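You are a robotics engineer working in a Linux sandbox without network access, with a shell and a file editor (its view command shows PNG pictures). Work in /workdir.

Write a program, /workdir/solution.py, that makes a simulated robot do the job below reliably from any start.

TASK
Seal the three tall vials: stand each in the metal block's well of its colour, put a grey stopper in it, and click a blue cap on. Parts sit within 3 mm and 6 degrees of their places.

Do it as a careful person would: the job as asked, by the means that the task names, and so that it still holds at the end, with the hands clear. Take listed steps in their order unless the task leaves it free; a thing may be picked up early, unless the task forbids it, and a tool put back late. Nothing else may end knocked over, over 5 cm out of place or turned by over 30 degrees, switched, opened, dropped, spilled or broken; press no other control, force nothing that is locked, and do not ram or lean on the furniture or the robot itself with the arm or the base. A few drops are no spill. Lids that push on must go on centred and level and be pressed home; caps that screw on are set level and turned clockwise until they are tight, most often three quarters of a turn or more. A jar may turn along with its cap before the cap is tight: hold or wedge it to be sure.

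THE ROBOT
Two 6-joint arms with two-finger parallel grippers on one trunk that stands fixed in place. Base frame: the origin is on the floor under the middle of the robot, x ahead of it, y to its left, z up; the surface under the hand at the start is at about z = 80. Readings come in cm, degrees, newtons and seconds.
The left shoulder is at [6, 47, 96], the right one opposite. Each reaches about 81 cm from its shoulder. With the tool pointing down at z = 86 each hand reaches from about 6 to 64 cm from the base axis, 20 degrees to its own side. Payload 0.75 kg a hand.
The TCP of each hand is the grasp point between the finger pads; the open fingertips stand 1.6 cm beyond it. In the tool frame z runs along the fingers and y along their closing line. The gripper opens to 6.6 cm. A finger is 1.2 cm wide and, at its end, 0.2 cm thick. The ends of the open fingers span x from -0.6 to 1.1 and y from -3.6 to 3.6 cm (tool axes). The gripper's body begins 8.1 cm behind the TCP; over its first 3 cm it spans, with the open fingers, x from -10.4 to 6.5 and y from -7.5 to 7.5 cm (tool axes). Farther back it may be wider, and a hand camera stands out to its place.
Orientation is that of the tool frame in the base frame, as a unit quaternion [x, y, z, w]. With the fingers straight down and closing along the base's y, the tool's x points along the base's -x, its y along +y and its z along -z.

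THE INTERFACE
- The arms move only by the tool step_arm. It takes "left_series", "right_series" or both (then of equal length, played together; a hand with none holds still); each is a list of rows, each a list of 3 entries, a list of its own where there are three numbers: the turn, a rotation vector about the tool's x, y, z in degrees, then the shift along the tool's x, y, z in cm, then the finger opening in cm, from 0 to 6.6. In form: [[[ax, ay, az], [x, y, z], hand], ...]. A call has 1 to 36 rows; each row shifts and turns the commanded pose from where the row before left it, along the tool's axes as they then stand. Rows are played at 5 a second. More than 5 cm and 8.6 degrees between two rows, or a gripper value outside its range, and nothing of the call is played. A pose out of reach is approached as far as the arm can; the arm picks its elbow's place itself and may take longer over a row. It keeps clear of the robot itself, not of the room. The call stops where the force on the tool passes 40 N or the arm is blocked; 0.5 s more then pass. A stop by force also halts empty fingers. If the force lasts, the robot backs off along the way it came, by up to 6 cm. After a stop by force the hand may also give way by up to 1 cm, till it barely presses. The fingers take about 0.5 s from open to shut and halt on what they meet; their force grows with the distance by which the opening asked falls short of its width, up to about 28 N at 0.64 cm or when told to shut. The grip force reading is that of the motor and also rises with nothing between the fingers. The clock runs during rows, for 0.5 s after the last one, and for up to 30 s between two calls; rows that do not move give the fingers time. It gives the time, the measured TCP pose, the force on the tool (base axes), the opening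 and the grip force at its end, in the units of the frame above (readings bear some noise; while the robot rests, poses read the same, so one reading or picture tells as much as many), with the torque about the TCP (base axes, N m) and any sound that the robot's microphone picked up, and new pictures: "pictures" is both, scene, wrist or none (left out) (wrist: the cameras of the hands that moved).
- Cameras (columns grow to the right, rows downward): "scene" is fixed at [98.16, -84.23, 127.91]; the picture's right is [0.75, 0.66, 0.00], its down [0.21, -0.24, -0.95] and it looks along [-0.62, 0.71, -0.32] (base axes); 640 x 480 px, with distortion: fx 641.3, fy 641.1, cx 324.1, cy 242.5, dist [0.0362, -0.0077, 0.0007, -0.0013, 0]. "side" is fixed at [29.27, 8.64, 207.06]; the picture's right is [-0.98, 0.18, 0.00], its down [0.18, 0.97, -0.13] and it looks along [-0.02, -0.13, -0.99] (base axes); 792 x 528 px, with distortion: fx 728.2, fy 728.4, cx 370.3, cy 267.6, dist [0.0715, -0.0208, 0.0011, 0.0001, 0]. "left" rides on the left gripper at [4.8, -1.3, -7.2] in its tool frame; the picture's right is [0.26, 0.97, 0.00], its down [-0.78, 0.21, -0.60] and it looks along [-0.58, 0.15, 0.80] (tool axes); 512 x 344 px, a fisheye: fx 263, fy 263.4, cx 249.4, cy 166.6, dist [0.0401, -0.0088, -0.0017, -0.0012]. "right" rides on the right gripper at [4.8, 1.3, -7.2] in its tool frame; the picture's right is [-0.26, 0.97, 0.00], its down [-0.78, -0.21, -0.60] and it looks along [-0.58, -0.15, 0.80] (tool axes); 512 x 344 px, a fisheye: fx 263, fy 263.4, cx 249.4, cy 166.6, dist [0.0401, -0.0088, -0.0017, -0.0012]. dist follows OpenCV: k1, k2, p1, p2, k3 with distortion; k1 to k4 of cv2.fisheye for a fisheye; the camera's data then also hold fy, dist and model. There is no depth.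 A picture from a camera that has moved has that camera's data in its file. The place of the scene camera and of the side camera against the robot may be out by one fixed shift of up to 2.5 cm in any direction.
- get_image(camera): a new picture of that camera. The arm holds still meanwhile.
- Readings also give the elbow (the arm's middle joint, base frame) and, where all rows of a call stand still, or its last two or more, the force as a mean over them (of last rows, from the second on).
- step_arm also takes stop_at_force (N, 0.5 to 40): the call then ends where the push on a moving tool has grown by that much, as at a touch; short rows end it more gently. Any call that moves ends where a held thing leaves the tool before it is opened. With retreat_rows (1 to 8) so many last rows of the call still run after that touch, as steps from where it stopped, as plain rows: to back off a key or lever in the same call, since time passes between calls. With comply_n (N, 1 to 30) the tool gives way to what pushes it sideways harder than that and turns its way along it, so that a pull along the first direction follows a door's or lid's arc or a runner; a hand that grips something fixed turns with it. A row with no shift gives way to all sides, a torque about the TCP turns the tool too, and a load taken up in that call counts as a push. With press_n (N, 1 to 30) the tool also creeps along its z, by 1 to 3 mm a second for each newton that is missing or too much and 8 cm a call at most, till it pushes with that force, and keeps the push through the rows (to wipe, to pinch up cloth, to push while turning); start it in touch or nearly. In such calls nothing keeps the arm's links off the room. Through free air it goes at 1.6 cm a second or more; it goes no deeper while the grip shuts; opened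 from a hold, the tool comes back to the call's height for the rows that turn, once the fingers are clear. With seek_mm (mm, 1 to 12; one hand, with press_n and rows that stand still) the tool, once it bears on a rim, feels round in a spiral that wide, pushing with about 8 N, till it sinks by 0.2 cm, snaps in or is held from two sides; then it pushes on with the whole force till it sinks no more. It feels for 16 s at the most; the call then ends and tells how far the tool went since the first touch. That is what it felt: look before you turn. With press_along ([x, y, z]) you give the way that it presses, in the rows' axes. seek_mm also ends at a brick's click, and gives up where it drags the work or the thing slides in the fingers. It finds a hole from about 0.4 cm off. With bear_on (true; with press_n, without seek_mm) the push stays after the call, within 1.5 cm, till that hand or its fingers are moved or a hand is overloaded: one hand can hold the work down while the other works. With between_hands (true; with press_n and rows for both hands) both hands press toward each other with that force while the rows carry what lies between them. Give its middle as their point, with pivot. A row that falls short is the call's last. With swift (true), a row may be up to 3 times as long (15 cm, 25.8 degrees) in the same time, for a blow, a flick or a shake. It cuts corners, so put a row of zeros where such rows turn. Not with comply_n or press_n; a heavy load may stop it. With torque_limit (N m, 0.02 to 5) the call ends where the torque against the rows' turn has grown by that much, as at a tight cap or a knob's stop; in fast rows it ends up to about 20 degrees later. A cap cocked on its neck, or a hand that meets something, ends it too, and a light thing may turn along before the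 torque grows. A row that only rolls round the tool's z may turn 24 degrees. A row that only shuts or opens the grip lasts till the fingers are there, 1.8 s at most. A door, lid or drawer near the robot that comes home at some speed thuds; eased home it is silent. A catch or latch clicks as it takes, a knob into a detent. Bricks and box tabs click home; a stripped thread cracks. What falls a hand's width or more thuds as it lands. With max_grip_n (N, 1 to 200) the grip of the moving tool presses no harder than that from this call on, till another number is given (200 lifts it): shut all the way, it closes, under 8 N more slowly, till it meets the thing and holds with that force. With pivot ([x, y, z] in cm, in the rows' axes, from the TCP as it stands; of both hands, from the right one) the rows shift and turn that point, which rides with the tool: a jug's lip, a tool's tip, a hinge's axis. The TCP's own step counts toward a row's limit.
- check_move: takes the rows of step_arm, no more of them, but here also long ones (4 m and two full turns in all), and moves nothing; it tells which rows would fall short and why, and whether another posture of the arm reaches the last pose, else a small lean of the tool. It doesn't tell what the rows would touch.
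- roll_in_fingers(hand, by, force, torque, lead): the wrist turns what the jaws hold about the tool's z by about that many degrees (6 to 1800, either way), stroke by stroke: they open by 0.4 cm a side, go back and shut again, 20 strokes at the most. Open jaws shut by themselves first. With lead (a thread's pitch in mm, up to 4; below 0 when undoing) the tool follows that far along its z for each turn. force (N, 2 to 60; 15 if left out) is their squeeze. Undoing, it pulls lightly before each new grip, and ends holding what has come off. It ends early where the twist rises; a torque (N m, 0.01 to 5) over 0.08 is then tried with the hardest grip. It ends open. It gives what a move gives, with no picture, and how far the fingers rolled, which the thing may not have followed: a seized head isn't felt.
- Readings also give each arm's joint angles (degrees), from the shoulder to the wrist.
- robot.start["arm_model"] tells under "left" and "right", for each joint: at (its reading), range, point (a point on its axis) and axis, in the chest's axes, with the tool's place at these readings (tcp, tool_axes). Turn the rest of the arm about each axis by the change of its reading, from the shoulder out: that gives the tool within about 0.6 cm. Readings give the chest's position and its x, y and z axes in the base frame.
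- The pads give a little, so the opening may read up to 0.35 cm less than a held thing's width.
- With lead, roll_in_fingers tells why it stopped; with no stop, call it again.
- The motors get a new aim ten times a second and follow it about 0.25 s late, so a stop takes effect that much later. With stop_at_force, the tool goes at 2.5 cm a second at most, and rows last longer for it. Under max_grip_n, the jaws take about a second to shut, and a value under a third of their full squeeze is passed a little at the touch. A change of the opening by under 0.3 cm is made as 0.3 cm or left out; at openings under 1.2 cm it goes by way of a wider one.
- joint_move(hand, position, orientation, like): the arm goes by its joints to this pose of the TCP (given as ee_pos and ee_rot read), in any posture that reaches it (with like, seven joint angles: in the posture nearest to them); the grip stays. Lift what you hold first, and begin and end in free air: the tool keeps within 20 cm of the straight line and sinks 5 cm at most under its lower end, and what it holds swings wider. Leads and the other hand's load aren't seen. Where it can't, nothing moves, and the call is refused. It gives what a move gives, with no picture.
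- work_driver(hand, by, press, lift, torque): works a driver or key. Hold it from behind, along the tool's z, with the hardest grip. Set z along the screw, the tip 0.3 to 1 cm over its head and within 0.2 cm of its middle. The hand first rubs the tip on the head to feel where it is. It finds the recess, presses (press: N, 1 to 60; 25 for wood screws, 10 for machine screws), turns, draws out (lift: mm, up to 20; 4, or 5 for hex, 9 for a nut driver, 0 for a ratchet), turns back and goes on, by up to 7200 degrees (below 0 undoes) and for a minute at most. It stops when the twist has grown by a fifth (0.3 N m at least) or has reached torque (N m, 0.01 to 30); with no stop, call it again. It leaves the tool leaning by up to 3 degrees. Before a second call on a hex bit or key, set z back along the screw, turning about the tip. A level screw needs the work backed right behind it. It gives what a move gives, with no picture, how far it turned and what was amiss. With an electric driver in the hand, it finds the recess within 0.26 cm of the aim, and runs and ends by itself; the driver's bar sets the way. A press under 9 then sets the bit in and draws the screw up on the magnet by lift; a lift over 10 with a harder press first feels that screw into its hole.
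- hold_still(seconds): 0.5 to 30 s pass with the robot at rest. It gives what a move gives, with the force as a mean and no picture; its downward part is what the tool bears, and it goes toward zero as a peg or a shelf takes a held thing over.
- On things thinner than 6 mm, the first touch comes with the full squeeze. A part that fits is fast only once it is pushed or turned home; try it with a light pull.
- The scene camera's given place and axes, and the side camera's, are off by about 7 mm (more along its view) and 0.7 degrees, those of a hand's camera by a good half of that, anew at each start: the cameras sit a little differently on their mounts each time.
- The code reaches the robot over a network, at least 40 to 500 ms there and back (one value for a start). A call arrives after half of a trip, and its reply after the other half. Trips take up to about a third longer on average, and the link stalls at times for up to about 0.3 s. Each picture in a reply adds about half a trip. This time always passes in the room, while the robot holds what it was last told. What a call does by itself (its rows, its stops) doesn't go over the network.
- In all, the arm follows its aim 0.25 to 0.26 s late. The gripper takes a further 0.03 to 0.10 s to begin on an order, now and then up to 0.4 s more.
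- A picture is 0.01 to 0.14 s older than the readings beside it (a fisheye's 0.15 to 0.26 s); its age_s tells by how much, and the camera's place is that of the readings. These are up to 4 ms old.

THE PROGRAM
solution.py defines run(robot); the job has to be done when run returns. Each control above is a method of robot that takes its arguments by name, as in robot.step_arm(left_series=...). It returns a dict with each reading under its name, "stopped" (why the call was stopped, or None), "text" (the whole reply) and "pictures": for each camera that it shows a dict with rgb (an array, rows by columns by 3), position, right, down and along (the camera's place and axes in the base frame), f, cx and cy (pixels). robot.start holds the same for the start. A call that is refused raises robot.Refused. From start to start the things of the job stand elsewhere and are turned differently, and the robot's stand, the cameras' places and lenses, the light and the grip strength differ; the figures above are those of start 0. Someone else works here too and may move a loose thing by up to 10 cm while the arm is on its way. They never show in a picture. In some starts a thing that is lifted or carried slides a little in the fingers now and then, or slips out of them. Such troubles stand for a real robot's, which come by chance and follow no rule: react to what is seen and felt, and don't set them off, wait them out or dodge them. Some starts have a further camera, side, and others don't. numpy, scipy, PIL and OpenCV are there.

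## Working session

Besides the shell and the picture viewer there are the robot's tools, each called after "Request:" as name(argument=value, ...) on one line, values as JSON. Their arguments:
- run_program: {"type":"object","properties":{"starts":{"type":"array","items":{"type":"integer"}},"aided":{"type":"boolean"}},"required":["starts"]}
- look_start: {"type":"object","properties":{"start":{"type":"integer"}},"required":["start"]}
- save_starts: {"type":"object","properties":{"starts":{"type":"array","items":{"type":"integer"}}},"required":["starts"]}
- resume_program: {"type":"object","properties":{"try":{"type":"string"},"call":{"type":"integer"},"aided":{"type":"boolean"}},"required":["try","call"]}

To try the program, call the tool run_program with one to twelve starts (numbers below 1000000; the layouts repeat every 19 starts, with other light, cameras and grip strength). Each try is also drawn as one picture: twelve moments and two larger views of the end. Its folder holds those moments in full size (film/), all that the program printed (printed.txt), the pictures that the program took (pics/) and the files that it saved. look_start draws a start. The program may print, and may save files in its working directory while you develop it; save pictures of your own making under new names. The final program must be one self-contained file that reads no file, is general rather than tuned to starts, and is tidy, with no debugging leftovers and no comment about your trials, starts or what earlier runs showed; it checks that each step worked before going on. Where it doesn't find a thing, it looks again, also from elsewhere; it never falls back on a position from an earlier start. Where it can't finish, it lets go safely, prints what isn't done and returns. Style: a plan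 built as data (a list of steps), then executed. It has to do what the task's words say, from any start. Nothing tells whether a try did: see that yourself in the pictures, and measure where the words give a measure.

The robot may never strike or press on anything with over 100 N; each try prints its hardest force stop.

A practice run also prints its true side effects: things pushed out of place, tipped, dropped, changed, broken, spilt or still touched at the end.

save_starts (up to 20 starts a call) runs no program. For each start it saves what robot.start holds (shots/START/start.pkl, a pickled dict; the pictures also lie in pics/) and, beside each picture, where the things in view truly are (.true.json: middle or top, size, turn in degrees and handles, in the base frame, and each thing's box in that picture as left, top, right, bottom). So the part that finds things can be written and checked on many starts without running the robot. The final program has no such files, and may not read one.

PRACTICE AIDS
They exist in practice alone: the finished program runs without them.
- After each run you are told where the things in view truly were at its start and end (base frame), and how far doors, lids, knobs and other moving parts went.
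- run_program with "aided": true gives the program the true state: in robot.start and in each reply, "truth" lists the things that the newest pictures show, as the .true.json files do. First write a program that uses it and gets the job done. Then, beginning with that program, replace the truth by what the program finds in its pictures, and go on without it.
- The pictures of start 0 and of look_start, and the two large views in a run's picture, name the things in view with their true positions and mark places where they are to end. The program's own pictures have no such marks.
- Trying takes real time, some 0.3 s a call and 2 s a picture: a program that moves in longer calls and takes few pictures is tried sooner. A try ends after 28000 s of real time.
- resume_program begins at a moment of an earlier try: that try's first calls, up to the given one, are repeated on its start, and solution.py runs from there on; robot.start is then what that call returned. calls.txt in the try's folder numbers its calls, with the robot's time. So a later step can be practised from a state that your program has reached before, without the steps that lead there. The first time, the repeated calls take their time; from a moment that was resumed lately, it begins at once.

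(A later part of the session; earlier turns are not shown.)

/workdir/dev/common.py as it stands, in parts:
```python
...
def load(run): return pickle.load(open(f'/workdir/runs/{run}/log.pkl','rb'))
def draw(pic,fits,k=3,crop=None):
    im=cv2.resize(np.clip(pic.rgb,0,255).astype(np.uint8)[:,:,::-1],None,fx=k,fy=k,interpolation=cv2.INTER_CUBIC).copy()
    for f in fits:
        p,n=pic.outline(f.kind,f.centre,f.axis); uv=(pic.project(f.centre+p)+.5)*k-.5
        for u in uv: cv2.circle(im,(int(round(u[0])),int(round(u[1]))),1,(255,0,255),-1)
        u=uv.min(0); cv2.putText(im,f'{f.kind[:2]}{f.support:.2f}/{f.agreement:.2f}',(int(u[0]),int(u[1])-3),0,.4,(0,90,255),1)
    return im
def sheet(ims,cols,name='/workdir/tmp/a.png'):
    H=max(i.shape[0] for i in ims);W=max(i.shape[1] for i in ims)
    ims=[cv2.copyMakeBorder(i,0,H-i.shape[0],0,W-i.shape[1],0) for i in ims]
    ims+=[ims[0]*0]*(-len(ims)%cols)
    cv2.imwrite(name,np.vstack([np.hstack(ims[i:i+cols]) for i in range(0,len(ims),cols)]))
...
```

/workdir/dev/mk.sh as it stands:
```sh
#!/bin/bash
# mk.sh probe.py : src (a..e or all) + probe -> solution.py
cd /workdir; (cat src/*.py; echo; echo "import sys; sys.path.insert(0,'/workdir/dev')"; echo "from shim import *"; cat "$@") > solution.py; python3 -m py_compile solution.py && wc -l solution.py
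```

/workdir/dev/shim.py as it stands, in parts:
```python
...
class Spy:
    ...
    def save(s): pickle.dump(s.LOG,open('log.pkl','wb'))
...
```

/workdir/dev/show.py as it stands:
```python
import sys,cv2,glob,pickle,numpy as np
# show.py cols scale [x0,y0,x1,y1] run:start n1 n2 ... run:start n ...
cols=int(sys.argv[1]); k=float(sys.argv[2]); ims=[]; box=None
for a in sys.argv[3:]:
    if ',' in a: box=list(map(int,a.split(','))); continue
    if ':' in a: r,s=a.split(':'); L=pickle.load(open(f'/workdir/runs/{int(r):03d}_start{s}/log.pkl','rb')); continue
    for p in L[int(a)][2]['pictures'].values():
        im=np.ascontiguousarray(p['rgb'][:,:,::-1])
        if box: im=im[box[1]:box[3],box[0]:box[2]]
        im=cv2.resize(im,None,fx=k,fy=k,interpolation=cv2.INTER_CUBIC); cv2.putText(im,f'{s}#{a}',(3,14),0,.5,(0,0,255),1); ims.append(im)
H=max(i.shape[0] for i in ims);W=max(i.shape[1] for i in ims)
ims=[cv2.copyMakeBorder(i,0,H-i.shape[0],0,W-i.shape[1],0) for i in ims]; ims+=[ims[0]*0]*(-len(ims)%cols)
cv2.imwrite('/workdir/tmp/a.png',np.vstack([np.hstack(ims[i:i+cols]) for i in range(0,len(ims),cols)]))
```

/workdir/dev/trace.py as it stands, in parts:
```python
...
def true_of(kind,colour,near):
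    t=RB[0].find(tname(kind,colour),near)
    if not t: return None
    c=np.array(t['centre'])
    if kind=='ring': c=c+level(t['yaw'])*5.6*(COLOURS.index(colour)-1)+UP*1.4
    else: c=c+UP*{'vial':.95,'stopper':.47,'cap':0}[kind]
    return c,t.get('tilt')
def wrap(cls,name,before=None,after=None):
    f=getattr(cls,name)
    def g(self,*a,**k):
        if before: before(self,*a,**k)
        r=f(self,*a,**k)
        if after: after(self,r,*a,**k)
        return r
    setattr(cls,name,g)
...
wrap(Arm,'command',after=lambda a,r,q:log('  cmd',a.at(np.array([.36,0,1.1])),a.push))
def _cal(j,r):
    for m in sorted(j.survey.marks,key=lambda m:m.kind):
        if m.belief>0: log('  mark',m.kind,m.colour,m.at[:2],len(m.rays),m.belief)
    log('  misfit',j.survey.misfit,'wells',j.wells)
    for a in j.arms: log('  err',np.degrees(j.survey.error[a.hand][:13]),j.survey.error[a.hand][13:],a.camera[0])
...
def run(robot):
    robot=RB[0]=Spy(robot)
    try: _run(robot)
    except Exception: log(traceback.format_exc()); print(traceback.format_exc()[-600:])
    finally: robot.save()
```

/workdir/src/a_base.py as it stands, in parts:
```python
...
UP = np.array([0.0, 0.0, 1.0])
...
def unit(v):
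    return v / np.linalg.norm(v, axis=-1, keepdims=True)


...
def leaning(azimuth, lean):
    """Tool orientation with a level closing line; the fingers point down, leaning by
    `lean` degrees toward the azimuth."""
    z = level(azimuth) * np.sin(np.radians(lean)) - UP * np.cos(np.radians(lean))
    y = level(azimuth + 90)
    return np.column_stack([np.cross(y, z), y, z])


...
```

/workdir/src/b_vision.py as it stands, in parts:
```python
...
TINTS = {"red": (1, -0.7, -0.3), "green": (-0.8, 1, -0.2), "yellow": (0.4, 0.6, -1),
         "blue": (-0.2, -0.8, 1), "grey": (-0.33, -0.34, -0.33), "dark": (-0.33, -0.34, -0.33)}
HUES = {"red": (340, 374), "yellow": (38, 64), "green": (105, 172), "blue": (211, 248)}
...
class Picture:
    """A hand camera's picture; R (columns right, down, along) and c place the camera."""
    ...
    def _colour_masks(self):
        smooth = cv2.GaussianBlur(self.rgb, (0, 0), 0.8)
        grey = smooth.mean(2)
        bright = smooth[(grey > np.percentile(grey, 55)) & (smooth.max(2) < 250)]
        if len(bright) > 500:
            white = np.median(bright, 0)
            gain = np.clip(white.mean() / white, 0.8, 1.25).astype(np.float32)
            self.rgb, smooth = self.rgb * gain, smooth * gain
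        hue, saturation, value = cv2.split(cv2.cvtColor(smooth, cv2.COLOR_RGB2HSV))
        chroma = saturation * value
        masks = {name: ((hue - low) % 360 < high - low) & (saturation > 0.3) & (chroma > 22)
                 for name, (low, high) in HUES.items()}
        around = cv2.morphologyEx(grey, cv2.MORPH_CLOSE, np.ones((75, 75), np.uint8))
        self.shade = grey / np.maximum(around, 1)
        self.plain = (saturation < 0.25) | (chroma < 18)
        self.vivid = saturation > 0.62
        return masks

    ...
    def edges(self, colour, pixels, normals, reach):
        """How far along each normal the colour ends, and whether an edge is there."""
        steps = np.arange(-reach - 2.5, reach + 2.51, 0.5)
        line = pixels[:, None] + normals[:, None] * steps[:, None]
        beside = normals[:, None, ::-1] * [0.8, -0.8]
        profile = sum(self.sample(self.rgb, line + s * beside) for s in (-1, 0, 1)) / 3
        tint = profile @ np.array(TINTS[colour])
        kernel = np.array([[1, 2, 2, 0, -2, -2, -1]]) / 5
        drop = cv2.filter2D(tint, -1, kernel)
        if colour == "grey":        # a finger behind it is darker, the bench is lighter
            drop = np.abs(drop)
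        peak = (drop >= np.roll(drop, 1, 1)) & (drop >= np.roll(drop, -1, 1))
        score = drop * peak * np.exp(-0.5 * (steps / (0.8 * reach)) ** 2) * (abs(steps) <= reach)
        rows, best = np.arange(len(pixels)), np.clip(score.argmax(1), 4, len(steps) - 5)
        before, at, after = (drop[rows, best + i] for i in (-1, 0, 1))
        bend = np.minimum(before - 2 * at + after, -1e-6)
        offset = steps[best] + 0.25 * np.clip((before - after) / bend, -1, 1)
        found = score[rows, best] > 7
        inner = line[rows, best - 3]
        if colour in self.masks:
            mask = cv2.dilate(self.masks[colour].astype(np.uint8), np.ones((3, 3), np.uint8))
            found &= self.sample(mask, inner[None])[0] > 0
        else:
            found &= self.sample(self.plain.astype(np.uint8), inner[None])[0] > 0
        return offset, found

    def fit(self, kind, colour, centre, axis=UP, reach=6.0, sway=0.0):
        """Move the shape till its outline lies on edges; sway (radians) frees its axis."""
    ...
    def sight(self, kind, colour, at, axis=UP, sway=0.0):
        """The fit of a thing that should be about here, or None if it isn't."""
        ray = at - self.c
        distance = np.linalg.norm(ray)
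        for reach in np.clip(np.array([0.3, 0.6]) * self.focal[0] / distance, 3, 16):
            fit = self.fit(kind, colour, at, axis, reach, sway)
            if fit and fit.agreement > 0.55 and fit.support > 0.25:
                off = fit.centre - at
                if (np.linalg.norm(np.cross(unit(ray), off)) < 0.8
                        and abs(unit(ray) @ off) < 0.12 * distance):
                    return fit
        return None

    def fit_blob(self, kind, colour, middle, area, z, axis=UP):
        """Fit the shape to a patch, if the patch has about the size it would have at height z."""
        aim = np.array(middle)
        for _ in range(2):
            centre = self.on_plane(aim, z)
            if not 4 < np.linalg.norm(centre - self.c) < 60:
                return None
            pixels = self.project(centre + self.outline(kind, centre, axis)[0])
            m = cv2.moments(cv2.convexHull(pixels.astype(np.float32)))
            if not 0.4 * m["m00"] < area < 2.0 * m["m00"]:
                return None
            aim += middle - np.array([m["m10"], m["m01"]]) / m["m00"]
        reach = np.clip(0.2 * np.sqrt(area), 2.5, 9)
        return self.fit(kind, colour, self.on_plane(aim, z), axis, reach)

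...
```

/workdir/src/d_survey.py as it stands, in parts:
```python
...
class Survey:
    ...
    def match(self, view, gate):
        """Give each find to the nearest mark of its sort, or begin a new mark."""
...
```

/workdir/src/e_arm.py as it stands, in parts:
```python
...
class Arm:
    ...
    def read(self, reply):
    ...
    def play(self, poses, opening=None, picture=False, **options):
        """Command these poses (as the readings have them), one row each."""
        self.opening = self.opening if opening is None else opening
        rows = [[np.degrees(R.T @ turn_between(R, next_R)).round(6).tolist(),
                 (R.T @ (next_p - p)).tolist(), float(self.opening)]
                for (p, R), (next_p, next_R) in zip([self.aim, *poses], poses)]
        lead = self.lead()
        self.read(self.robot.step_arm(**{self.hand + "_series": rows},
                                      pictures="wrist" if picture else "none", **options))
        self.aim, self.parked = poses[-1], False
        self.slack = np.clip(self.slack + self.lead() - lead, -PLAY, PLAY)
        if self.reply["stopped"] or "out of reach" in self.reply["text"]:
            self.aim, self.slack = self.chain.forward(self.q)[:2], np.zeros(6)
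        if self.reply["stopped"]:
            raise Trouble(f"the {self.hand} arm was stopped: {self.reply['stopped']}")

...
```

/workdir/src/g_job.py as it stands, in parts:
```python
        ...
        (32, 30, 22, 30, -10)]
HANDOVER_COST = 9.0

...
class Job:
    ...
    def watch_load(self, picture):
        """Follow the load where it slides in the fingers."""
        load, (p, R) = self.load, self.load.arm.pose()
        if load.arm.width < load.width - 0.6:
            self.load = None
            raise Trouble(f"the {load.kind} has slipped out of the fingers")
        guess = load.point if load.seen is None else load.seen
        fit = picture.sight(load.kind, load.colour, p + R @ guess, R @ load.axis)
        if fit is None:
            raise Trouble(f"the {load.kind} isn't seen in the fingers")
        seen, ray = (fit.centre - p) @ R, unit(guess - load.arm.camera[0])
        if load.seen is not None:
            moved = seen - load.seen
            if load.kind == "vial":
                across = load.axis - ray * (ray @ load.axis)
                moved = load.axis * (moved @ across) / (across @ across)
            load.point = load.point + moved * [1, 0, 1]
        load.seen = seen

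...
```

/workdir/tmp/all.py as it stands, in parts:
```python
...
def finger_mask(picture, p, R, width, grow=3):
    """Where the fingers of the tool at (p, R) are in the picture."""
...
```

Request:
run_program(starts=[16,4,6,10,1,2])

```text
start 16: the program ran to its end; ended at 608 s after 399 calls; force stops 0; side effects: none; picture: runs/016_start16/film.png
truly, at the start (base frame, cm): sealing block middle [58.1, 4.8, 81.4], turned -92.0 degrees; wood headspace vial middle [40.5, 18.4, 83.7], turned -178.0 degrees; rubber stopper middle [43.7, -9.9, 80.7], turned 109.0 degrees; cork headspace vial middle [39.0, 32.0, 83.7], turned -93.0 degrees; rubber stopper middle [43.3, 10.7, 80.7], turned -15.0 degrees; resin headspace vial middle [41.4, -1.5, 83.7], turned 173.0 degrees; rubber stopper middle [57.3, -10.8, 80.7], turned 131.0 degrees; snap cap middle [56.0, -18.8, 80.7], turned -146.0 degrees; snap cap middle [38.8, 7.0, 80.7], turned -11.0 degrees; snap cap middle [38.7, -12.7, 80.7], turned 119.0 degrees; vial holder middle [46.5, 25.0, 80.8], turned -90.0 degrees; stopper holder middle [50.0, -13.0, 80.4], turned -90.0 degrees
truly, at the end (base frame, cm): sealing block middle [58.1, 4.8, 81.4], turned -91.0 degrees; wood headspace vial middle [58.3, 10.3, 84.6], turned -173.0 degrees; rubber stopper middle [58.2, 4.8, 88.2], turned 109.0 degrees; cork headspace vial middle [58.1, 4.8, 84.6], turned -113.0 degrees; rubber stopper middle [58.3, 10.2, 88.2], turned 4.0 degrees; resin headspace vial middle [58.0, -0.6, 84.6], turned 163.0 degrees; rubber stopper middle [58.0, -0.6, 88.2], turned 137.0 degrees; snap cap middle [58.0, -0.6, 88.5], turned -113.0 degrees; snap cap middle [58.3, 10.3, 88.5], turned -3.0 degrees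; snap cap middle [58.1, 4.8, 88.5], turned 122.0 degrees; vial holder middle [46.5, 25.0, 80.8], turned -90.0 degrees

start 4: the program ran to its end; ended at 321 s after 161 calls; force stops 0; side effects: sv vial1 is still touched; picture: runs/016_start4/film.png
truly, at the start (base frame, cm): sealing block middle [51.7, -8.8, 81.4], turned 4.0 degrees; wood headspace vial middle [39.0, 3.5, 83.7], turned -18.0 degrees; rubber stopper middle [36.4, -24.4, 80.7], turned 165.0 degrees; cork headspace vial middle [49.5, 21.3, 83.7], turned 131.0 degrees; rubber stopper middle [38.3, -12.1, 80.7], turned -17.0 degrees; resin headspace vial middle [50.8, 8.0, 83.7], turned -157.0 degrees; rubber stopper middle [38.6, -16.2, 80.7], turned 137.0 degrees; snap cap middle [38.4, -2.0, 80.7], turned -48.0 degrees; snap cap middle [46.6, 0.2, 80.7], turned -169.0 degrees; snap cap middle [33.1, -1.7, 80.7], turned 70.0 degrees; vial holder middle [41.5, 15.0, 80.8], turned -90.0 degrees; stopper holder middle [45.0, -23.0, 80.4], turned -90.0 degrees; bowl of water middle [65.0, 20.0, 82.5], turned -90.0 degrees; bench cloth middle [65.8, -30.2, 80.1], its own corners [[55.5, -20.2, 80.1], [55.6, -39.9, 80.1], [75.4, -39.9, 80.1], [75.3, -20.2, 80.1]], 100% lying open
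truly, at the end (base frame, cm): sealing block middle [51.7, -8.8, 81.4], turned 4.0 degrees; wood headspace vial middle [39.0, 3.5, 83.7], turned -18.0 degrees; rubber stopper middle [36.4, -24.4, 80.7], turned 165.0 degrees; cork headspace vial middle [32.8, 53.9, 101.9], turned 177.0 degrees; rubber stopper middle [38.3, -12.1, 80.7], turned -17.0 degrees; resin headspace vial middle [57.2, -8.3, 84.6], turned 170.0 degrees; rubber stopper middle [38.6, -16.2, 80.7], turned 137.0 degrees; snap cap middle [38.4, -2.0, 80.7], turned -48.0 degrees; snap cap middle [46.6, 0.2, 80.7], turned -169.0 degrees; snap cap middle [33.1, -1.7, 80.7], turned 70.0 degrees; stopper holder middle [45.0, -23.0, 80.4], turned -90.0 degrees; bench cloth middle [65.8, -30.2, 80.1], its own corners [[55.5, -20.2, 80.1], [55.6, -39.9, 80.1], [75.4, -39.9, 80.1], [75.3, -20.2, 80.1]], 100% lying open; vial holder middle [41.5, 15.0, 80.8], turned -90.0 degrees; sponge middle [79.7, -38.3, 81.6]; stirring rod middle [87.5, -13.0, 80.3], turned -88.0 degrees
truly, parts that move: balance power key slides from 0 (shut) to 2 (open) mm: -0 at the start, -0 to -0 on the way, -0 at the end; tare key slides from 0 (shut) to 2 (open) mm: -0 at the start, -0 to -0 on the way, -0 at the end
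the block has been moved
the block has been moved
the block has been moved
the block has been moved
the block has been moved
not done: vial green

start 6: the program ran to its end; ended at 526 s after 370 calls; force stops 0; side effects: none; picture: runs/016_start6/film.png
truly, at the start (base frame, cm): sealing block middle [40.5, 18.3, 81.4], turned -84.0 degrees; wood headspace vial middle [22.4, 27.7, 83.7], turned -64.0 degrees; rubber stopper middle [28.2, 21.2, 80.7], turned -170.0 degrees; cork headspace vial middle [38.6, 39.3, 83.7], turned 7.0 degrees; rubber stopper middle [28.6, -5.0, 80.7], turned 132.0 degrees; resin headspace vial middle [38.3, 31.5, 83.7], turned -31.0 degrees; rubber stopper middle [28.5, 4.1, 80.7], turned 105.0 degrees; snap cap middle [41.5, 5.6, 80.7], turned -40.0 degrees; snap cap middle [42.5, -6.5, 80.7], turned 5.0 degrees; snap cap middle [25.0, 8.8, 80.7], turned 70.0 degrees; stopper holder middle [35.0, -3.0, 80.4], turned -90.0 degrees; bench cloth middle [55.8, -10.2, 80.1], its own corners [[45.5, -0.2, 80.1], [45.6, -19.9, 80.1], [65.4, -19.9, 80.1], [65.3, -0.1, 80.1]], 100% lying open; vial holder middle [31.5, 35.0, 80.8], turned -90.0 degrees; bowl of water middle [55.0, 40.0, 82.5], turned -90.0 degrees; sponge middle [69.8, -18.3, 81.6]
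truly, at the end (base frame, cm): sealing block middle [40.5, 18.3, 81.4], turned -84.0 degrees; wood headspace vial middle [40.0, 23.7, 84.6], turned -69.0 degrees; rubber stopper middle [40.6, 18.3, 88.2], turned -137.0 degrees; cork headspace vial middle [40.6, 18.3, 84.6], turned -31.0 degrees; rubber stopper middle [40.0, 23.7, 88.2], turned 144.0 degrees; resin headspace vial middle [41.1, 12.8, 84.6], turned -61.0 degrees; rubber stopper middle [41.1, 12.8, 88.2], turned 109.0 degrees; snap cap middle [40.6, 18.3, 88.5], turned -61.0 degrees; snap cap middle [40.0, 23.7, 88.5], turned 16.0 degrees; snap cap middle [41.1, 12.8, 88.5], turned 81.0 degrees; vial holder middle [31.5, 35.0, 80.8], turned -90.0 degrees; bowl of water middle [55.0, 40.0, 82.5], turned -90.0 degrees
truly, parts that move: balance power key slides from 0 (shut) to 2 (open) mm: -0 at the start, -0 to -0 on the way, -0 at the end; third drawer slides from 0 (shut) to 445 (open) mm: 0 at the start, 0 to 0 on the way, 0 at the end

start 10: the program ran to its end; ended at 588 s after 416 calls; force stops 0; side effects: none; picture: runs/016_start10/film.png
truly, at the start (base frame, cm): sealing block middle [40.7, 12.9, 81.4], turned -15.0 degrees; wood headspace vial middle [35.2, 31.0, 83.7], turned 11.0 degrees; rubber stopper middle [53.0, 20.6, 80.7], turned -98.0 degrees; cork headspace vial middle [48.7, 33.3, 83.7], turned -98.0 degrees; rubber stopper middle [52.9, -6.2, 80.7], turned 132.0 degrees; resin headspace vial middle [48.0, 40.2, 83.7], turned 99.0 degrees; rubber stopper middle [37.7, -1.6, 80.7], turned -89.0 degrees; snap cap middle [35.8, -7.0, 80.7], turned 127.0 degrees; snap cap middle [53.7, 13.0, 80.7], turned -76.0 degrees; snap cap middle [50.7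, 3.3, 80.7], turned 110.0 degrees; stopper holder middle [45.0, -8.0, 80.4], turned -90.0 degrees; vial holder middle [41.5, 30.0, 80.8], turned -90.0 degrees; bench cloth middle [65.8, -15.2, 80.1], its own corners [[55.5, -5.2, 80.1], [55.6, -24.9, 80.1], [75.4, -24.9, 80.1], [75.3, -5.2, 80.1]], 100% lying open; bowl of water middle [65.0, 35.0, 82.5], turned -90.0 degrees
truly, at the end (base frame, cm): sealing block middle [40.7, 12.9, 81.4], turned -15.0 degrees; wood headspace vial middle [35.4, 14.3, 84.6], turned 2.0 degrees; rubber stopper middle [40.7, 12.8, 88.2], turned -114.0 degrees; cork headspace vial middle [40.8, 12.8, 84.6], turned -123.0 degrees; rubber stopper middle [35.4, 14.3, 88.2], turned 157.0 degrees; resin headspace vial middle [46.1, 11.5, 84.6], turned 43.0 degrees; rubber stopper middle [46.1, 11.5, 88.2], turned -77.0 degrees; snap cap middle [40.7, 12.8, 88.5], turned 157.0 degrees; snap cap middle [46.1, 11.5, 88.5], turned -30.0 degrees; snap cap middle [35.4, 14.3, 88.5], turned 115.0 degrees; vial holder middle [41.5, 30.0, 80.8], turned -90.0 degrees
truly, parts that move: balance power key slides from 0 (shut) to 2 (open) mm: -0 at the start, -0 to -0 on the way, -0 at the end; tare key slides from 0 (shut) to 2 (open) mm: -0 at the start, -0 to -0 on the way, -0 at the end
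the stopper doesn't go in
the stopper doesn't go in

start 1: the program ran to its end; ended at 1 s after 1 calls; force stops 0; side effects: none; picture: runs/016_start1/film.png
truly, at the start (base frame, cm): sealing block middle [38.8, -2.2, 81.4], turned 16.0 degrees; wood headspace vial middle [34.5, 19.0, 83.7], turned -135.0 degrees; rubber stopper middle [44.4, 6.3, 80.7], turned 99.0 degrees; cork headspace vial middle [53.5, 17.5, 83.7], turned -123.0 degrees; rubber stopper middle [52.1, 11.9, 80.7], turned -36.0 degrees; resin headspace vial middle [32.0, 9.4, 83.7], turned -149.0 degrees; rubber stopper middle [35.8, -20.9, 80.7], turned -72.0 degrees; snap cap middle [52.3, -25.2, 80.7], turned -91.0 degrees; snap cap middle [51.7, -7.8, 80.7], turned 180.0 degrees; snap cap middle [51.8, -15.6, 80.7], turned -145.0 degrees; stopper holder middle [45.0, -18.0, 80.4], turned -90.0 degrees; vial holder middle [41.5, 20.0, 80.8], turned -90.0 degrees; bench cloth middle [65.8, -25.2, 80.1], its own corners [[55.5, -15.2, 80.1], [55.6, -34.9, 80.1], [75.4, -34.9, 80.1], [75.3, -15.1, 80.1]], 100% lying open
truly, at the end (base frame, cm): sealing block middle [38.8, -2.2, 81.4], turned 16.0 degrees; wood headspace vial middle [34.5, 19.0, 83.7], turned -135.0 degrees; rubber stopper middle [44.4, 6.3, 80.7], turned 99.0 degrees; cork headspace vial middle [53.5, 17.5, 83.7], turned -123.0 degrees; rubber stopper middle [52.1, 11.9, 80.7], turned -36.0 degrees; resin headspace vial middle [32.0, 9.4, 83.7], turned -149.0 degrees; rubber stopper middle [35.8, -20.9, 80.7], turned -72.0 degrees; snap cap middle [52.3, -25.2, 80.7], turned -91.0 degrees; snap cap middle [51.7, -7.8, 80.7], turned 180.0 degrees; snap cap middle [51.8, -15.6, 80.7],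 turned -145.0 degrees; stopper holder middle [45.0, -18.0, 80.4], turned -90.0 degrees; vial holder middle [41.5, 20.0, 80.8], turned -90.0 degrees; bench cloth middle [65.8, -25.2, 80.1], its own corners [[55.5, -15.2, 80.1], [55.6, -34.9, 80.1], [75.4, -34.9, 80.1], [75.3, -15.1, 80.1]], 100% lying open
.hand + "_series": rows},
              ~~~~~~~~~~~~~~~~~~~^^^^^^^^^^^^^^^^^^^^^^^^^^^^^^^^^
                                  pictures="wrist" if picture else "none", **options))
                                  ^^^^^^^^^^^^^^^^^^^^^^^^^^^^^^^^^^^^^^^^^^^^^^^^^^^
  File "/workdir/dev/shim.py", line 12, in call
    r=f(**kw); s.n+=1; s.LOG.append((name,kw,r))
           ~~~~~~~~~~~~^^
Refused: 6.61 is not a number from 0 to 6.6

start 2: the program ran to its end; ended at 515 s after 360 calls; force stops 0; side effects: none; picture: runs/016_start2/film.png
truly, at the start (base frame, cm): sealing block middle [46.0, 19.2, 81.4], turned -97.0 degrees; wood headspace vial middle [30.2, 45.0, 83.7], turned 65.0 degrees; rubber stopper middle [47.1, -3.6, 80.7], turned 128.0 degrees; cork headspace vial middle [37.5, 18.4, 83.7], turned -61.0 degrees; rubber stopper middle [29.2, -5.5, 80.7], turned 99.0 degrees; resin headspace vial middle [43.9, 46.2, 83.7], turned -18.0 degrees; rubber stopper middle [33.4, -5.3, 80.7], turned 4.0 degrees; snap cap middle [29.3, 3.4, 80.7], turned -32.0 degrees; snap cap middle [36.7, 10.6, 80.7], turned 13.0 degrees; snap cap middle [27.6, 23.1, 80.7], turned 23.0 degrees; stopper holder middle [40.0, -3.0, 80.4], turned -90.0 degrees; bench cloth middle [60.8, -10.2, 80.1], its own corners [[50.5, -0.2, 80.1], [50.6, -19.9, 80.1], [70.4, -19.9, 80.1], [70.3, -0.2, 80.1]], 100% lying open; vial holder middle [36.5, 35.0,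 80.8], turned -90.0 degrees
truly, at the end (base frame, cm): sealing block middle [46.0, 19.2, 81.4], turned -97.0 degrees; wood headspace vial middle [46.7, 24.6, 84.6], turned 2.0 degrees; rubber stopper middle [46.7, 24.6, 88.2], turned 130.0 degrees; cork headspace vial middle [46.1, 19.2, 84.6], turned -82.0 degrees; rubber stopper middle [45.3, 13.7, 88.2], turned 55.0 degrees; resin headspace vial middle [45.3, 13.7, 84.6], turned -57.0 degrees; rubber stopper middle [46.0, 19.2, 88.2], turned 1.0 degrees; snap cap middle [45.3, 13.7, 88.5], turned -30.0 degrees; snap cap middle [46.7, 24.6, 88.5], turned -37.0 degrees; snap cap middle [46.1, 19.2, 88.5], turned 8.0 degrees; vial holder middle [36.5, 35.0, 80.8], turned -90.0 degrees
truly, parts that move: top drawer slides from 0 (shut) to 445 (open) mm: 0 at the start, 0 to 0 on the way, 0 at the end; balance power key slides from 0 (shut) to 2 (open) mm: -0 at the start, -0 to -0 on the way, -0 at the end; tare key slides from 0 (shut) to 2 (open) mm: -0 at the start, -0 to -0 on the way, -0 at the end; second drawer slides from 0 (shut) to 445 (open) mm: 0 at the start, 0 to 0 on the way, 0 at the end
```

```bash
cd /workdir; grep -B22 -m1 TROUBLE runs/016_start4/log.txt | cut -c1-150; echo; grep -B16 TROUBLE runs/016_start10/log.txt | cut -c1-150
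```

```text
#107 step l 3  [49.94, 22.66, 86.85] F [1.5, 0.4, 2.5] w 3.79 0.0 t 187.3   
#108 step l 2  [49.51, 22.33, 86.4] F [2.2, 1.2, 3.7] w 3.79 0.1 t 188.3   
  settled [-0.08 -0.08  0.05]
#109 step l 3  [49.49, 22.34, 86.36] F [1.8, 0.9, 4.0] w 2.11 33.0 t 189.7   
#110 step l 2 P [49.49, 22.34, 86.36] F [0.1, 0.8, 3.6] w 2.11 33.0 t 190.7   
  load vial [0.69 0.   1.05] seen [ 0.87 -0.09  0.76] at [49.   21.11 84.8 ] axis [-0. -0.  1.] w 2.11 at-true None
#111 step l 6  [49.34, 22.47, 89.61] F [1.2, 0.0, -5.7] w 2.11 32.9 t 192.5   
#112 step l 7  [49.26, 22.05, 97.7] F [1.4, 1.3, -4.5] w 2.11 32.5 t 194.5   
== insert green
= overlook left lean 45 twist 0 cost 4.8
#113 step l 5  [43.52, 9.04, 98.59] F [-5.6, 5.6, -0.4] w 2.11 33.1 t 196.1   
#114 step l 2 P [43.55, 9.0, 98.64] F [-6.1, 5.5, 0.1] w 2.11 33.1 t 197.1   
  load vial [0.69 0.   1.06] seen [ 0.89 -0.13  0.73] at [43.05  8.2  96.95] axis [-0.01  0.01  1.  ] w 2.11 at-true None
#115 step l 4  [39.55, 16.54, 98.34] F [6.0, -5.4, 0.2] w 2.11 32.6 t 198.9   
#116 step l 2 P [39.54, 16.59, 98.3] F [6.4, -6.6, 0.2] w 2.11 32.6 t 199.9   
  load vial [0.69 0.   1.06] seen [ 0.9  -0.14  0.71] at [39.06 15.81 96.59] axis [-0.01  0.01  1.  ] w 2.11 at-true None
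#117 step l 6  [33.04, 4.51, 98.24] F [-2.7, 8.0, -0.5] w 2.11 32.9 t 202.0   
#118 step l 2 P [33.09, 4.49, 98.23] F [-2.0, 6.7, 0.3] w 2.11 32.7 t 203.0   
  load vial [0.7  0.   1.07] seen [ 0.91 -0.14  0.72] at [32.75  3.82 96.78] axis [-0.03  0.01  1.  ] w 2.11 at-true None
#119 step l 18  [32.64, 53.87, 104.54] F [3.7, -0.3, 2.2] w 2.11 33.8 t 207.5   
#120 step r 20  [47.36, -17.95, 97.15] F [-10.5, -5.2, -2.4] w 6.6 0.1 t 212.1   
#121 step r 2 P [47.4, -17.92, 97.16] F [-10.9, -6.5, -2.8] w 6.6 0.1 t 213.1   
!!! TROUBLE the block has been moved

  load stopper [0.69 0.   1.17] seen [0.63 0.08 1.1 ] at [35.48 14.15 90.34] axis [-0.01 -0.02  1.  ] w 1.72 at-true None
  fix ring [35.6  14.26 82.93] fit-fix [-0.09 -0.13  0.18] 0.30 0.59 0.22 fix-true None
  fix vial [35.6  14.25 82.94] fit-fix [-0.07 -0.14  0.18] 0.76 0.76 0.47 fix-true None
#253 step r 2  [35.71, 13.33, 90.71] F [-7.8, -15.4, -0.7] w 1.72 26.0 t 370.9   
#254 step r 2  [35.75, 13.42, 90.95] F [-8.9, -15.4, -0.9] w 1.72 25.8 t 371.9   
#255 step r 2  [35.91, 13.34, 91.03] F [-7.8, -15.1, -1.5] w 1.72 25.9 t 372.8   
  settled [ 0.04 -0.07 -0.02]
#256 step r 2  [36.03, 13.43, 91.02] F [2.9, 2.2, 3.0] w 1.72 25.9 t 373.8   
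#257 step r 2  [36.02, 13.39, 90.75] F [4.1, 7.2, 2.4] w 1.73 25.9 t 374.8   
#258 step r 2  [36.09, 13.52, 90.76] F [7.1, 12.7, 5.1] w 1.73 26.3 t 375.8   
#259 step r 2  [36.04, 13.47, 90.76] F [8.4, 12.5, 3.5] w 1.73 26.5 t 376.7   
#260 step r 2  [35.96, 13.37, 90.76] F [7.7, 12.8, 4.8] w 1.73 26.5 t 377.7   
#261 step r 2  [35.99, 13.41, 90.73] F [7.0, 10.4, 5.7] w 1.72 26.3 t 378.7   
#262 step r 2  [36.0, 13.41, 90.72] F [7.0, 11.7, 7.4] w 1.73 26.2 t 379.6   
#263 step r 2  [36.0, 13.45, 90.7] F [7.0, 10.2, 8.3] w 1.72 26.6 t 380.6   
  lowered [0.13 0.13 0.57] 8.3
!!! TROUBLE the stopper doesn't go in
--
  fix ring [35.57 14.26 82.96] fit-fix [-0.06 -0.11  0.12] 0.29 0.57 0.09 fix-true None
  fix vial [35.58 14.27 82.97] fit-fix [-0.04 -0.05  0.12] 0.69 0.69 0.41 fix-true None
#272 step r 3  [35.71, 13.42, 90.88] F [-0.8, 1.6, 3.0] w 1.73 25.9 t 391.4   
#273 step r 2  [35.84, 13.22, 90.51] F [-8.2, -14.9, -1.3] w 1.73 26.0 t 392.4   
#274 step r 2  [35.93, 13.29, 90.71] F [-7.8, -15.8, -0.5] w 1.73 26.4 t 393.4   
#275 step r 2  [35.94, 13.38, 91.01] F [-5.6, -12.0, -1.4] w 1.73 26.3 t 394.3   
  settled [ 0.1  -0.03 -0.09]
#276 step r 2  [35.87, 13.55, 91.01] F [3.4, 3.4, 2.5] w 1.73 26.0 t 395.3   
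#277 step r 2  [35.8, 13.62, 90.78] F [5.2, 14.4, 4.7] w 1.73 25.9 t 396.3   
#278 step r 2  [35.82, 13.68, 90.77] F [6.1, 13.6, 5.3] w 1.73 26.3 t 397.2   
#279 step r 2  [35.9, 13.6, 90.75] F [5.3, 13.2, 6.5] w 1.73 25.9 t 398.2   
#280 step r 2  [35.86, 13.54, 90.78] F [6.2, 12.7, 6.8] w 1.73 26.0 t 399.2   
#281 step r 2  [35.99, 13.41, 90.76] F [2.8, 8.3, 6.3] w 1.73 25.6 t 400.2   
#282 step r 2  [35.99, 13.37, 90.74] F [5.1, 10.8, 7.9] w 1.73 26.4 t 401.1   
#283 step r 2  [35.94, 13.39, 90.73] F [6.0, 10.5, 8.7] w 1.73 26.3 t 402.1   
  lowered [0.09 0.09 0.55] 8.7
!!! TROUBLE the stopper doesn't go in
```

```bash
cd /workdir && python3 dev/show.py 3 1.0 16:4 114 116 118 16:10 250 252 271; sed -n '/=== bring stopper red/,/=== bring cap/p' runs/016_start10/log.txt | grep -v '^#' | cut -c1-150 | head -60; grep -A3 misfit runs/016_start10/log.txt
```

```text
=== bring stopper red
== take stopper grey [53.21 -6.18 81.17] right lean 35 twist 0 cost 1.6
= overlook right lean 35 twist 0 cost 1.6
  fix stopper [53.2  -6.2  81.18] fit-fix [-0.05 -0.04  0.06] 1.00 1.00 0.14 fix-true None
  fix stopper [53.16 -6.19 81.23] fit-fix [-0.02 -0.01  0.02] 0.92 0.92 0.24 fix-true None
  fix stopper [53.14 -6.18 81.25] fit-fix [-0.02  0.01  0.02] 1.00 1.00 0.27 fix-true None
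  lowered [-0.22 -0.02 -0.59] 3.7
  settled [0.02 0.01 0.06]
  load stopper [ 0.6  -0.    1.32] seen [ 0.54 -0.    1.26] at [53.13 -6.16 81.26] axis [ 0.01 -0.01  1.  ] w 1.73 at-true None
== insert red
= overlook right lean 35 twist 0 cost 2.6
  load stopper [0.59 0.   1.34] seen [0.54 0.02 1.27] at [36.12  5.81 91.56] axis [0.01 0.   1.  ] w 1.73 at-true None
  fix ring [35.58 14.21 82.88] fit-fix [-0.04 -0.14  0.15] 0.79 0.79 0.08 fix-true None
  fix vial [35.61 14.22 82.91] fit-fix [0.03 0.   0.03] 0.70 0.70 0.31 fix-true None
  load stopper [0.58 0.   1.37] seen [ 0.52 -0.01  1.3 ] at [35.67 14.36 91.04] axis [-0.01 -0.02  1.  ] w 1.72 at-true None
  fix ring [35.61 14.29 82.88] fit-fix [-0.07 -0.05  0.12] 0.29 0.70 0.37 fix-true None
  fix vial [35.62 14.3  82.88] fit-fix [-0.05 -0.07  0.12] 0.57 0.71 0.35 fix-true None
  load stopper [0.69 0.   1.17] seen [0.63 0.08 1.1 ] at [35.48 14.15 90.34] axis [-0.01 -0.02  1.  ] w 1.72 at-true None
  fix ring [35.6  14.26 82.93] fit-fix [-0.09 -0.13  0.18] 0.30 0.59 0.22 fix-true None
  fix vial [35.6  14.25 82.94] fit-fix [-0.07 -0.14  0.18] 0.76 0.76 0.47 fix-true None
  settled [ 0.04 -0.07 -0.02]
  lowered [0.13 0.13 0.57] 8.3
!!! TROUBLE the stopper doesn't go in
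=== bring stopper red
== insert red
= overlook right lean 35 twist 0 cost 2.6
  load stopper [0.59 0.   1.36] seen [ 0.53 -0.01  1.29] at [35.86  6.02 91.48] axis [0.01 0.01 1.  ] w 1.73 at-true None
  fix ring [35.56 14.22 82.9 ] fit-fix [-0.05 -0.16  0.18] 0.79 0.79 0.12 fix-true None
  fix vial [35.58 14.24 82.94] fit-fix [ 0.   -0.03  0.09] 0.82 0.82 0.41 fix-true None
  load stopper [0.57 0.   1.4 ] seen [ 0.51 -0.    1.34] at [35.56 14.52 91.09] axis [-0.01 -0.01  1.  ] w 1.73 at-true None
  fix ring [35.58 14.26 82.94] fit-fix [-0.08 -0.09  0.14] 0.26 0.64 0.25 fix-true None
  fix vial [35.59 14.3  82.93] fit-fix [-0.05 -0.05  0.14] 0.61 0.74 0.39 fix-true None
  load stopper [0.69 0.   1.19] seen [0.63 0.09 1.13] at [35.4  14.21 90.45] axis [-0.01 -0.01  1.  ] w 1.73 at-true None
  fix ring [35.57 14.26 82.96] fit-fix [-0.06 -0.11  0.12] 0.29 0.57 0.09 fix-true None
  fix vial [35.58 14.27 82.97] fit-fix [-0.04 -0.05  0.12] 0.69 0.69 0.41 fix-true None
  settled [ 0.1  -0.03 -0.09]
  lowered [0.09 0.09 0.55] 8.7
!!! TROUBLE the stopper doesn't go in
=== bring stopper red
== insert red
= overlook right lean 35 twist 0 cost 2.6
  load stopper [0.63 0.   1.29] seen [ 0.57 -0.01  1.22] at [35.61  5.9  91.68] axis [0.   0.01 1.  ] w 1.73 at-true None
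  fix ring [35.53 14.23 82.88] fit-fix [-0.04 -0.13  0.14] 0.80 0.80 0.14 fix-true None
  fix vial [35.56 14.25 82.92] fit-fix [ 0.02 -0.02  0.08] 0.75 0.75 0.35 fix-true None
  load stopper [0.57 0.   1.41] seen [ 0.52 -0.    1.34] at [35.53 14.44 91.05] axis [-0.01 -0.02  1.  ] w 1.73 at-true None
  fix ring [35.58 14.27 82.92] fit-fix [ 0.05  0.04 -0.03] 0.26 0.61 0.24 fix-true None
  fix vial [35.61 14.29 82.93] fit-fix [-0.03 -0.07  0.15] 0.65 0.74 0.38 fix-true None
  load stopper [0.62 0.   1.32] seen [0.57 0.02 1.25] at [35.6  14.12 90.17] axis [-0.01 -0.01  1.  ] w 1.73 at-true None
  fix ring [35.59 14.26 82.96] fit-fix [-0.06 -0.07  0.08] 0.31 0.58 0.12 fix-true None
  fix vial [35.6  14.26 82.97] fit-fix [-0.02 -0.05  0.11] 0.72 0.72 0.40 fix-true None
  settled [-0.    0.04 -0.15]
  lowered [-0.03 -0.07 -0.19] 2.5
= let_go at [35.56 14.19 88.94]
=== bring cap yellow
  misfit 0.5048215269736135 wells {'red': array([35.62, 14.28, 82.8 ]), 'green': array([40.95, 12.9 , 82.8 ]), 'yellow': array([46.29, 11.52, 82.8 ])}
  err [-0.94 -0.29  0.58  2.22 -0.53 -1.58  0.   -0.07 -0.31 -0.03 -0.18  0.22  0.23] [-0.03  0.    0.07  0.03  0.05 -0.01] [ 4.91 -1.3  -6.86]
  err [ 1.01  0.35 -0.14 -2.36 -1.92 -3.12 -0.02  0.04  0.04  0.04  0.09  0.14 -0.01] [ 0.06  0.07  0.04 -0.03 -0.05  0.06] [ 4.98  1.35 -7.5 ]
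=== bring vial yellow
```

View /workdir/tmp/a.png

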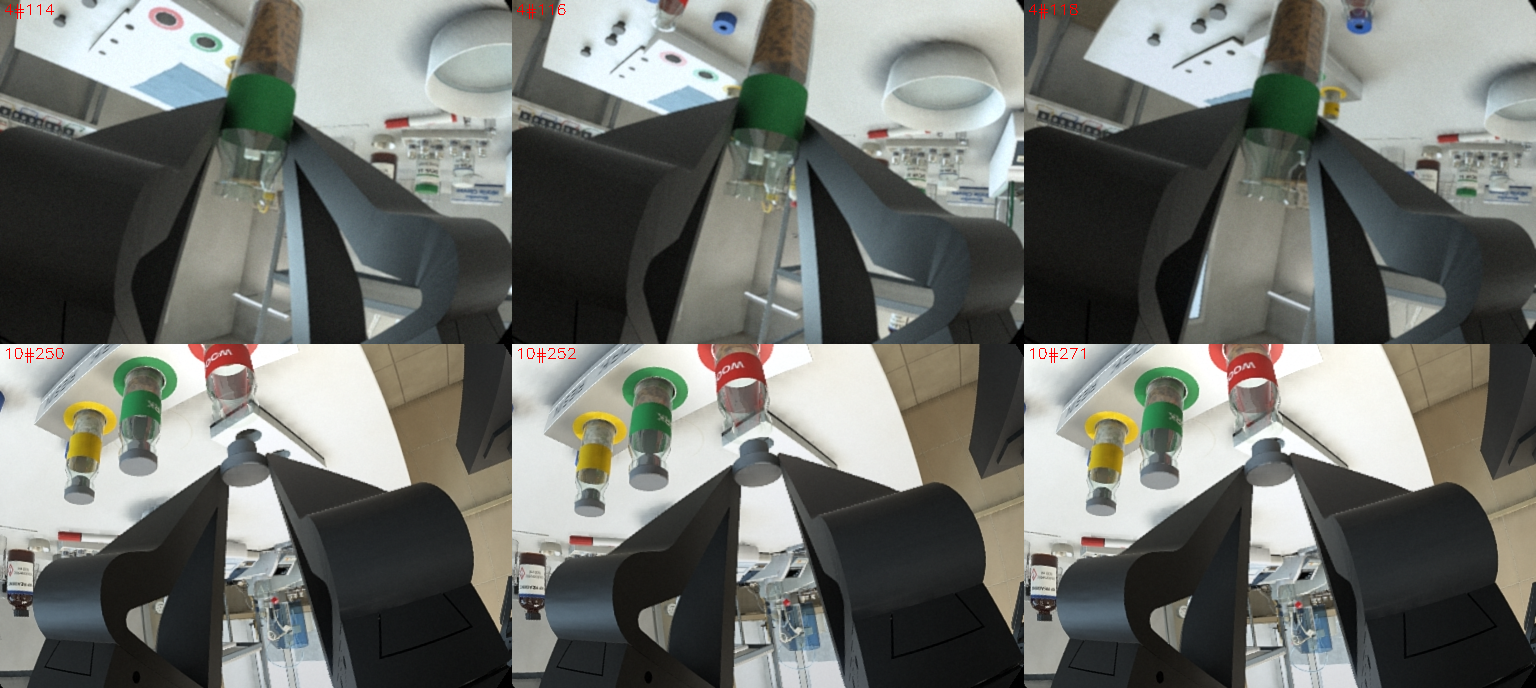

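```bash
cd /workdir/dev && cat > t20.py <<'E'
from common import *
L=load('016_start4')
for n,pts in((114,[(195,42),(218,43),(157,22),(181,24)]),(116,[(183,75),(202,76),(153,58)])):
    pic=Picture(L[n][2]['pictures']['left']); sm=cv2.GaussianBlur(pic.rgb,(0,0),.8); hsv=cv2.cvtColor(sm,cv2.COLOR_RGB2HSV)
    for x,y in pts: print(n,pic.rgb[y,x],hsv[y,x])
L=load('016_start10'); ims=[]
for n in (243,248,250,252,271):
    if not L[n][2].get('pictures'): print('nopic',n); continue
    r=L[n][2]; pic=Picture(r['pictures']['right']); p=np.array(r['right_ee_pos']); R=Rotation.from_quat(r['right_ee_rot']).as_matrix()
    pic.R=R.T@pic.R; pic.c=np.array([4.98,1.35,-7.5]); pic.hidden=finger_mask(pic,np.zeros(3),np.eye(3),r['right_width'])
    up=leaning(0,35).T@UP
    for reach in(2,4,8):
        f=pic.fit('stopper','grey',np.array([.54,0,1.27]),up,reach); print(n,reach,f.centre,'%.2f %.2f %.2f'%(f.support,f.agreement,f.scatter))
    ims.append(draw(pic,[f],5)[380:780,1020:1420])
sheet(ims,5)
E
python3 t20.py
```

```text
114 [175.52 201.33 195.98] [166.89   0.14 194.53]
114 [127.17 179.07 151.66] [149.87   0.28 180.21]
114 [233.33 188.74 198.94] [347.12   0.2  222.61]
114 [234.38 159.71 171.36] [350.83   0.31 233.19]
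116 [206.64 233.98 234.5 ] [185.09   0.11 238.05]
116 [176.68 211.55 206.68] [171.52   0.16 207.98]
116 [180.81 166.71 176.87] [318.31   0.08 181.87]
243 2 [ 0.55 -0.04  1.22] 0.53 0.80 0.35
243 4 [ 0.55 -0.04  1.22] 0.53 0.80 0.35
243 8 [ 0.55 -0.04  1.22] 0.55 0.82 0.37
nopic 248
250 2 [ 0.53 -0.04  1.28] 0.56 0.83 0.38
250 4 [ 0.53 -0.04  1.28] 0.56 0.83 0.38
250 8 [ 0.53 -0.04  1.28] 0.56 0.83 0.38
252 2 [ 0.53 -0.03  1.29] 0.52 0.78 0.36
252 4 [ 0.53 -0.03  1.29] 0.52 0.78 0.35
252 8 [0.65 0.07 1.07] 0.48 0.75 0.27
271 2 [ 0.53 -0.02  1.29] 0.51 0.76 0.37
271 4 [0.64 0.07 1.09] 0.51 0.77 0.27
271 8 [0.64 0.07 1.09] 0.51 0.77 0.27
```

View /workdir/tmp/a.png

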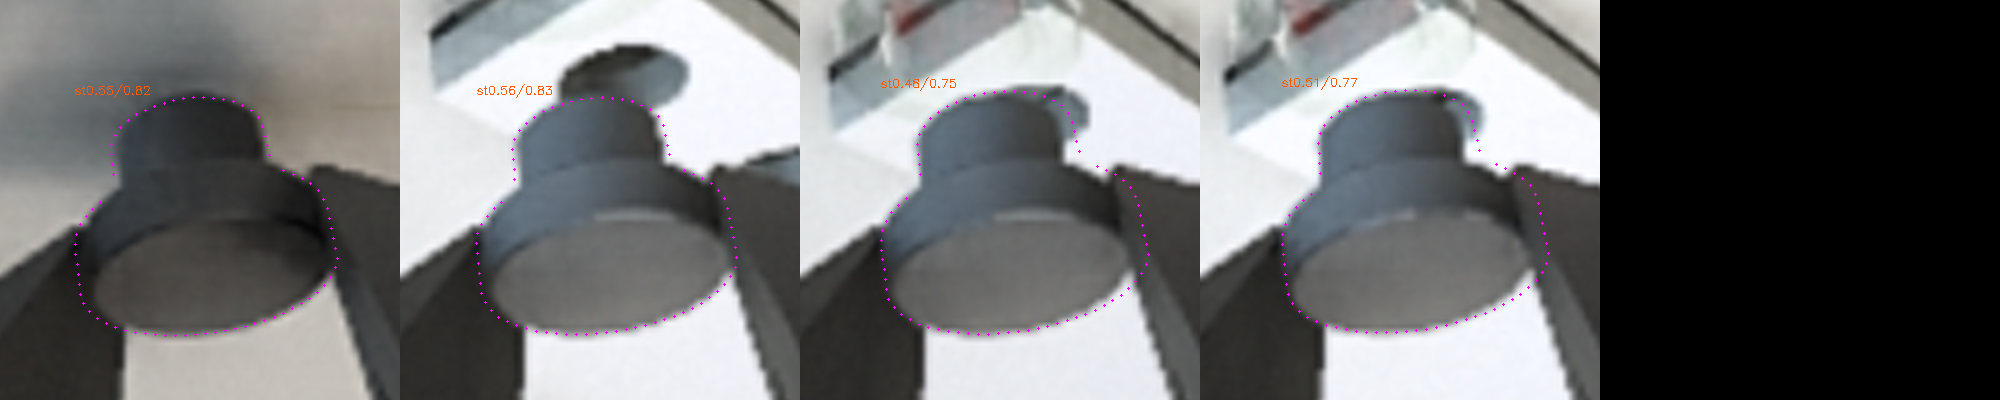

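```bash
cd /workdir && python3 - <<'E'
p='/workdir/src/b_vision.py'; s=open(p).read()
s=s.replace('''        around = cv2.morphologyEx(''','''        self.tinged = {name: masks[name] | (((hue - low + 22) % 360 < high - low + 44)
                                            & (saturation <= 0.3) & (smooth @ TINTS[name] > 12))
                       for name, (low, high) in HUES.items()}       # glare makes colours pale
        around = cv2.morphologyEx(''')
s=s.replace("mask = cv2.dilate(self.masks[colour].astype(np.uint8)","mask = cv2.dilate(self.tinged[colour].astype(np.uint8)")
a=s.index("        for reach in np.clip(np.array([0.3, 0.6])"); b=s.index("    def fit_blob")
s=s[:a]+'''        best = None
        for reach in np.clip(np.array([0.08, 0.3, 0.6]) * self.focal[0] / distance, 2, 16):
            fit = self.fit(kind, colour, at, axis, reach, sway)
            if fit and fit.agreement > (best.agreement + 0.1 if best else 0.55) and fit.support > 0.25:
                off = fit.centre - at
                if (np.linalg.norm(np.cross(unit(ray), off)) < 0.8
                        and abs(unit(ray) @ off) < 0.12 * distance):
                    best = fit
        return best

'''+s[b:]
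open(p,'w').write(s)
p='/workdir/src/e_arm.py'; s=open(p).read()
s=s.replace("float(self.opening)]","float(min(self.opening, 6.6))]")
open(p,'w').write(s)
p='/workdir/src/g_job.py'; s=open(p).read()
s=s.replace("HANDOVER_COST = 9.0","HANDOVER_COST = 5.0")
s=s.replace('''        if load.seen is not None:
            moved = seen - load.seen
''','''        if load.seen is not None:
            moved = seen - load.seen
            if np.linalg.norm(np.cross(ray, moved)) < 0.06:
                return
''')
open(p,'w').write(s)
p='/workdir/dev/trace.py'; s=open(p).read()
s=s.replace("def _cal(","""REC=[]
def _sight(pic,r,kind,colour,at,axis=UP,sway=0): REC.append(dict(n=RB[0].n,c=pic.c,R=pic.R,hidden=np.packbits(pic.hidden),kind=kind,colour=colour,at=at,axis=axis,ok=r is not None,true=true_of(kind,colour,at)))
wrap(Picture,'sight',after=_sight)
def _cal(""").replace("finally: robot.save()","finally: robot.save(); pickle.dump(REC,open('sights.pkl','wb'))")
open(p,'w').write(s)
E
cat > dev/sum.py <<'E'
import sys,glob,re,numpy as np
for d in sorted(sum([glob.glob(f'/workdir/runs/{int(a):03d}_*') for a in sys.argv[1:]],[])):
    T=open(d+'/log.txt').read().split('\n'); out=[]; first=None; n=0
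    for l in T:
        m=re.match(r'#(\d+)',l)
        if m:
            n=m.group(1); rest=l.split(' t ')[-1].split(' ',1)[1].strip()
            if rest and rest!='snap': out.append(f'#{n} {rest[:110]}')
        if 'TROUBLE' in l or 'Traceback' in l: out.append(f'#{n} '+l[12:])
        if l.startswith('== take'): first=None
        if l.startswith('== set_down'): out.append('handover')
        if l.startswith('  load'):
            x=np.array(l.split('[')[1].split(']')[0].split(),float)
            if first is not None and np.linalg.norm(x-first)>.04: out.append(f'#{n} slide {l.split()[1]} {(x-first).round(2)}')
            first=x
    print(d.split('/')[-1],'snaps',sum(l.startswith('  pressed') and 'snap' in l for l in T),'|',' | '.join(out)[:900])
E
dev/mk.sh dev/trace.py; python3 dev/sum.py 16 | cut -c1-400
```

```text
1471 solution.py
016_start1 snaps 0 | #0 ost recent call last):
016_start10 snaps 3 | #252 slide stopper [ 0.11  0.   -0.2 ] | #263 the stopper doesn't go in | #266 slide stopper [-0.1   0.    0.19] | #269 slide stopper [-0.02  0.    0.04] | #271 slide stopper [ 0.12  0.   -0.21] | #283 the stopper doesn't go in | #286 slide stopper [-0.06  0.    0.1 ] | #289 slide stopper [-0.06  0.    0.12] | #291 slide stopper [ 0.05  0.   -0.09] | #396 slide cap [-0.03  0.
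016_start16 snaps 3 | #178 slide stopper [ 0.04  0.   -0.06] | #181 slide stopper [ 0.05  0.   -0.08] | #183 slide stopper [-0.05  0.    0.09] | #214 slide stopper [-0.02  0.    0.04] | #329 slide cap [-0.01  0.    0.04] | #334 slide cap [ 0.05  0.   -0.06] | #368 slide cap [-0.01  0.    0.04]
016_start2 snaps 3 | #210 slide stopper [-0.02  0.    0.05] | #241 slide stopper [-0.01  0.    0.04]
016_start4 snaps 0 | #121 the block has been moved | #131 the block has been moved | #141 the block has been moved | #151 the block has been moved | #161 the block has been moved
016_start6 snaps 3 | #231 slide stopper [-0.02  0.    0.05] | #261 slide cap [-0.03  0.    0.1 ] | #303 slide cap [0.04 0.   0.09] | #346 slide cap [-0.03  0.    0.06]
```

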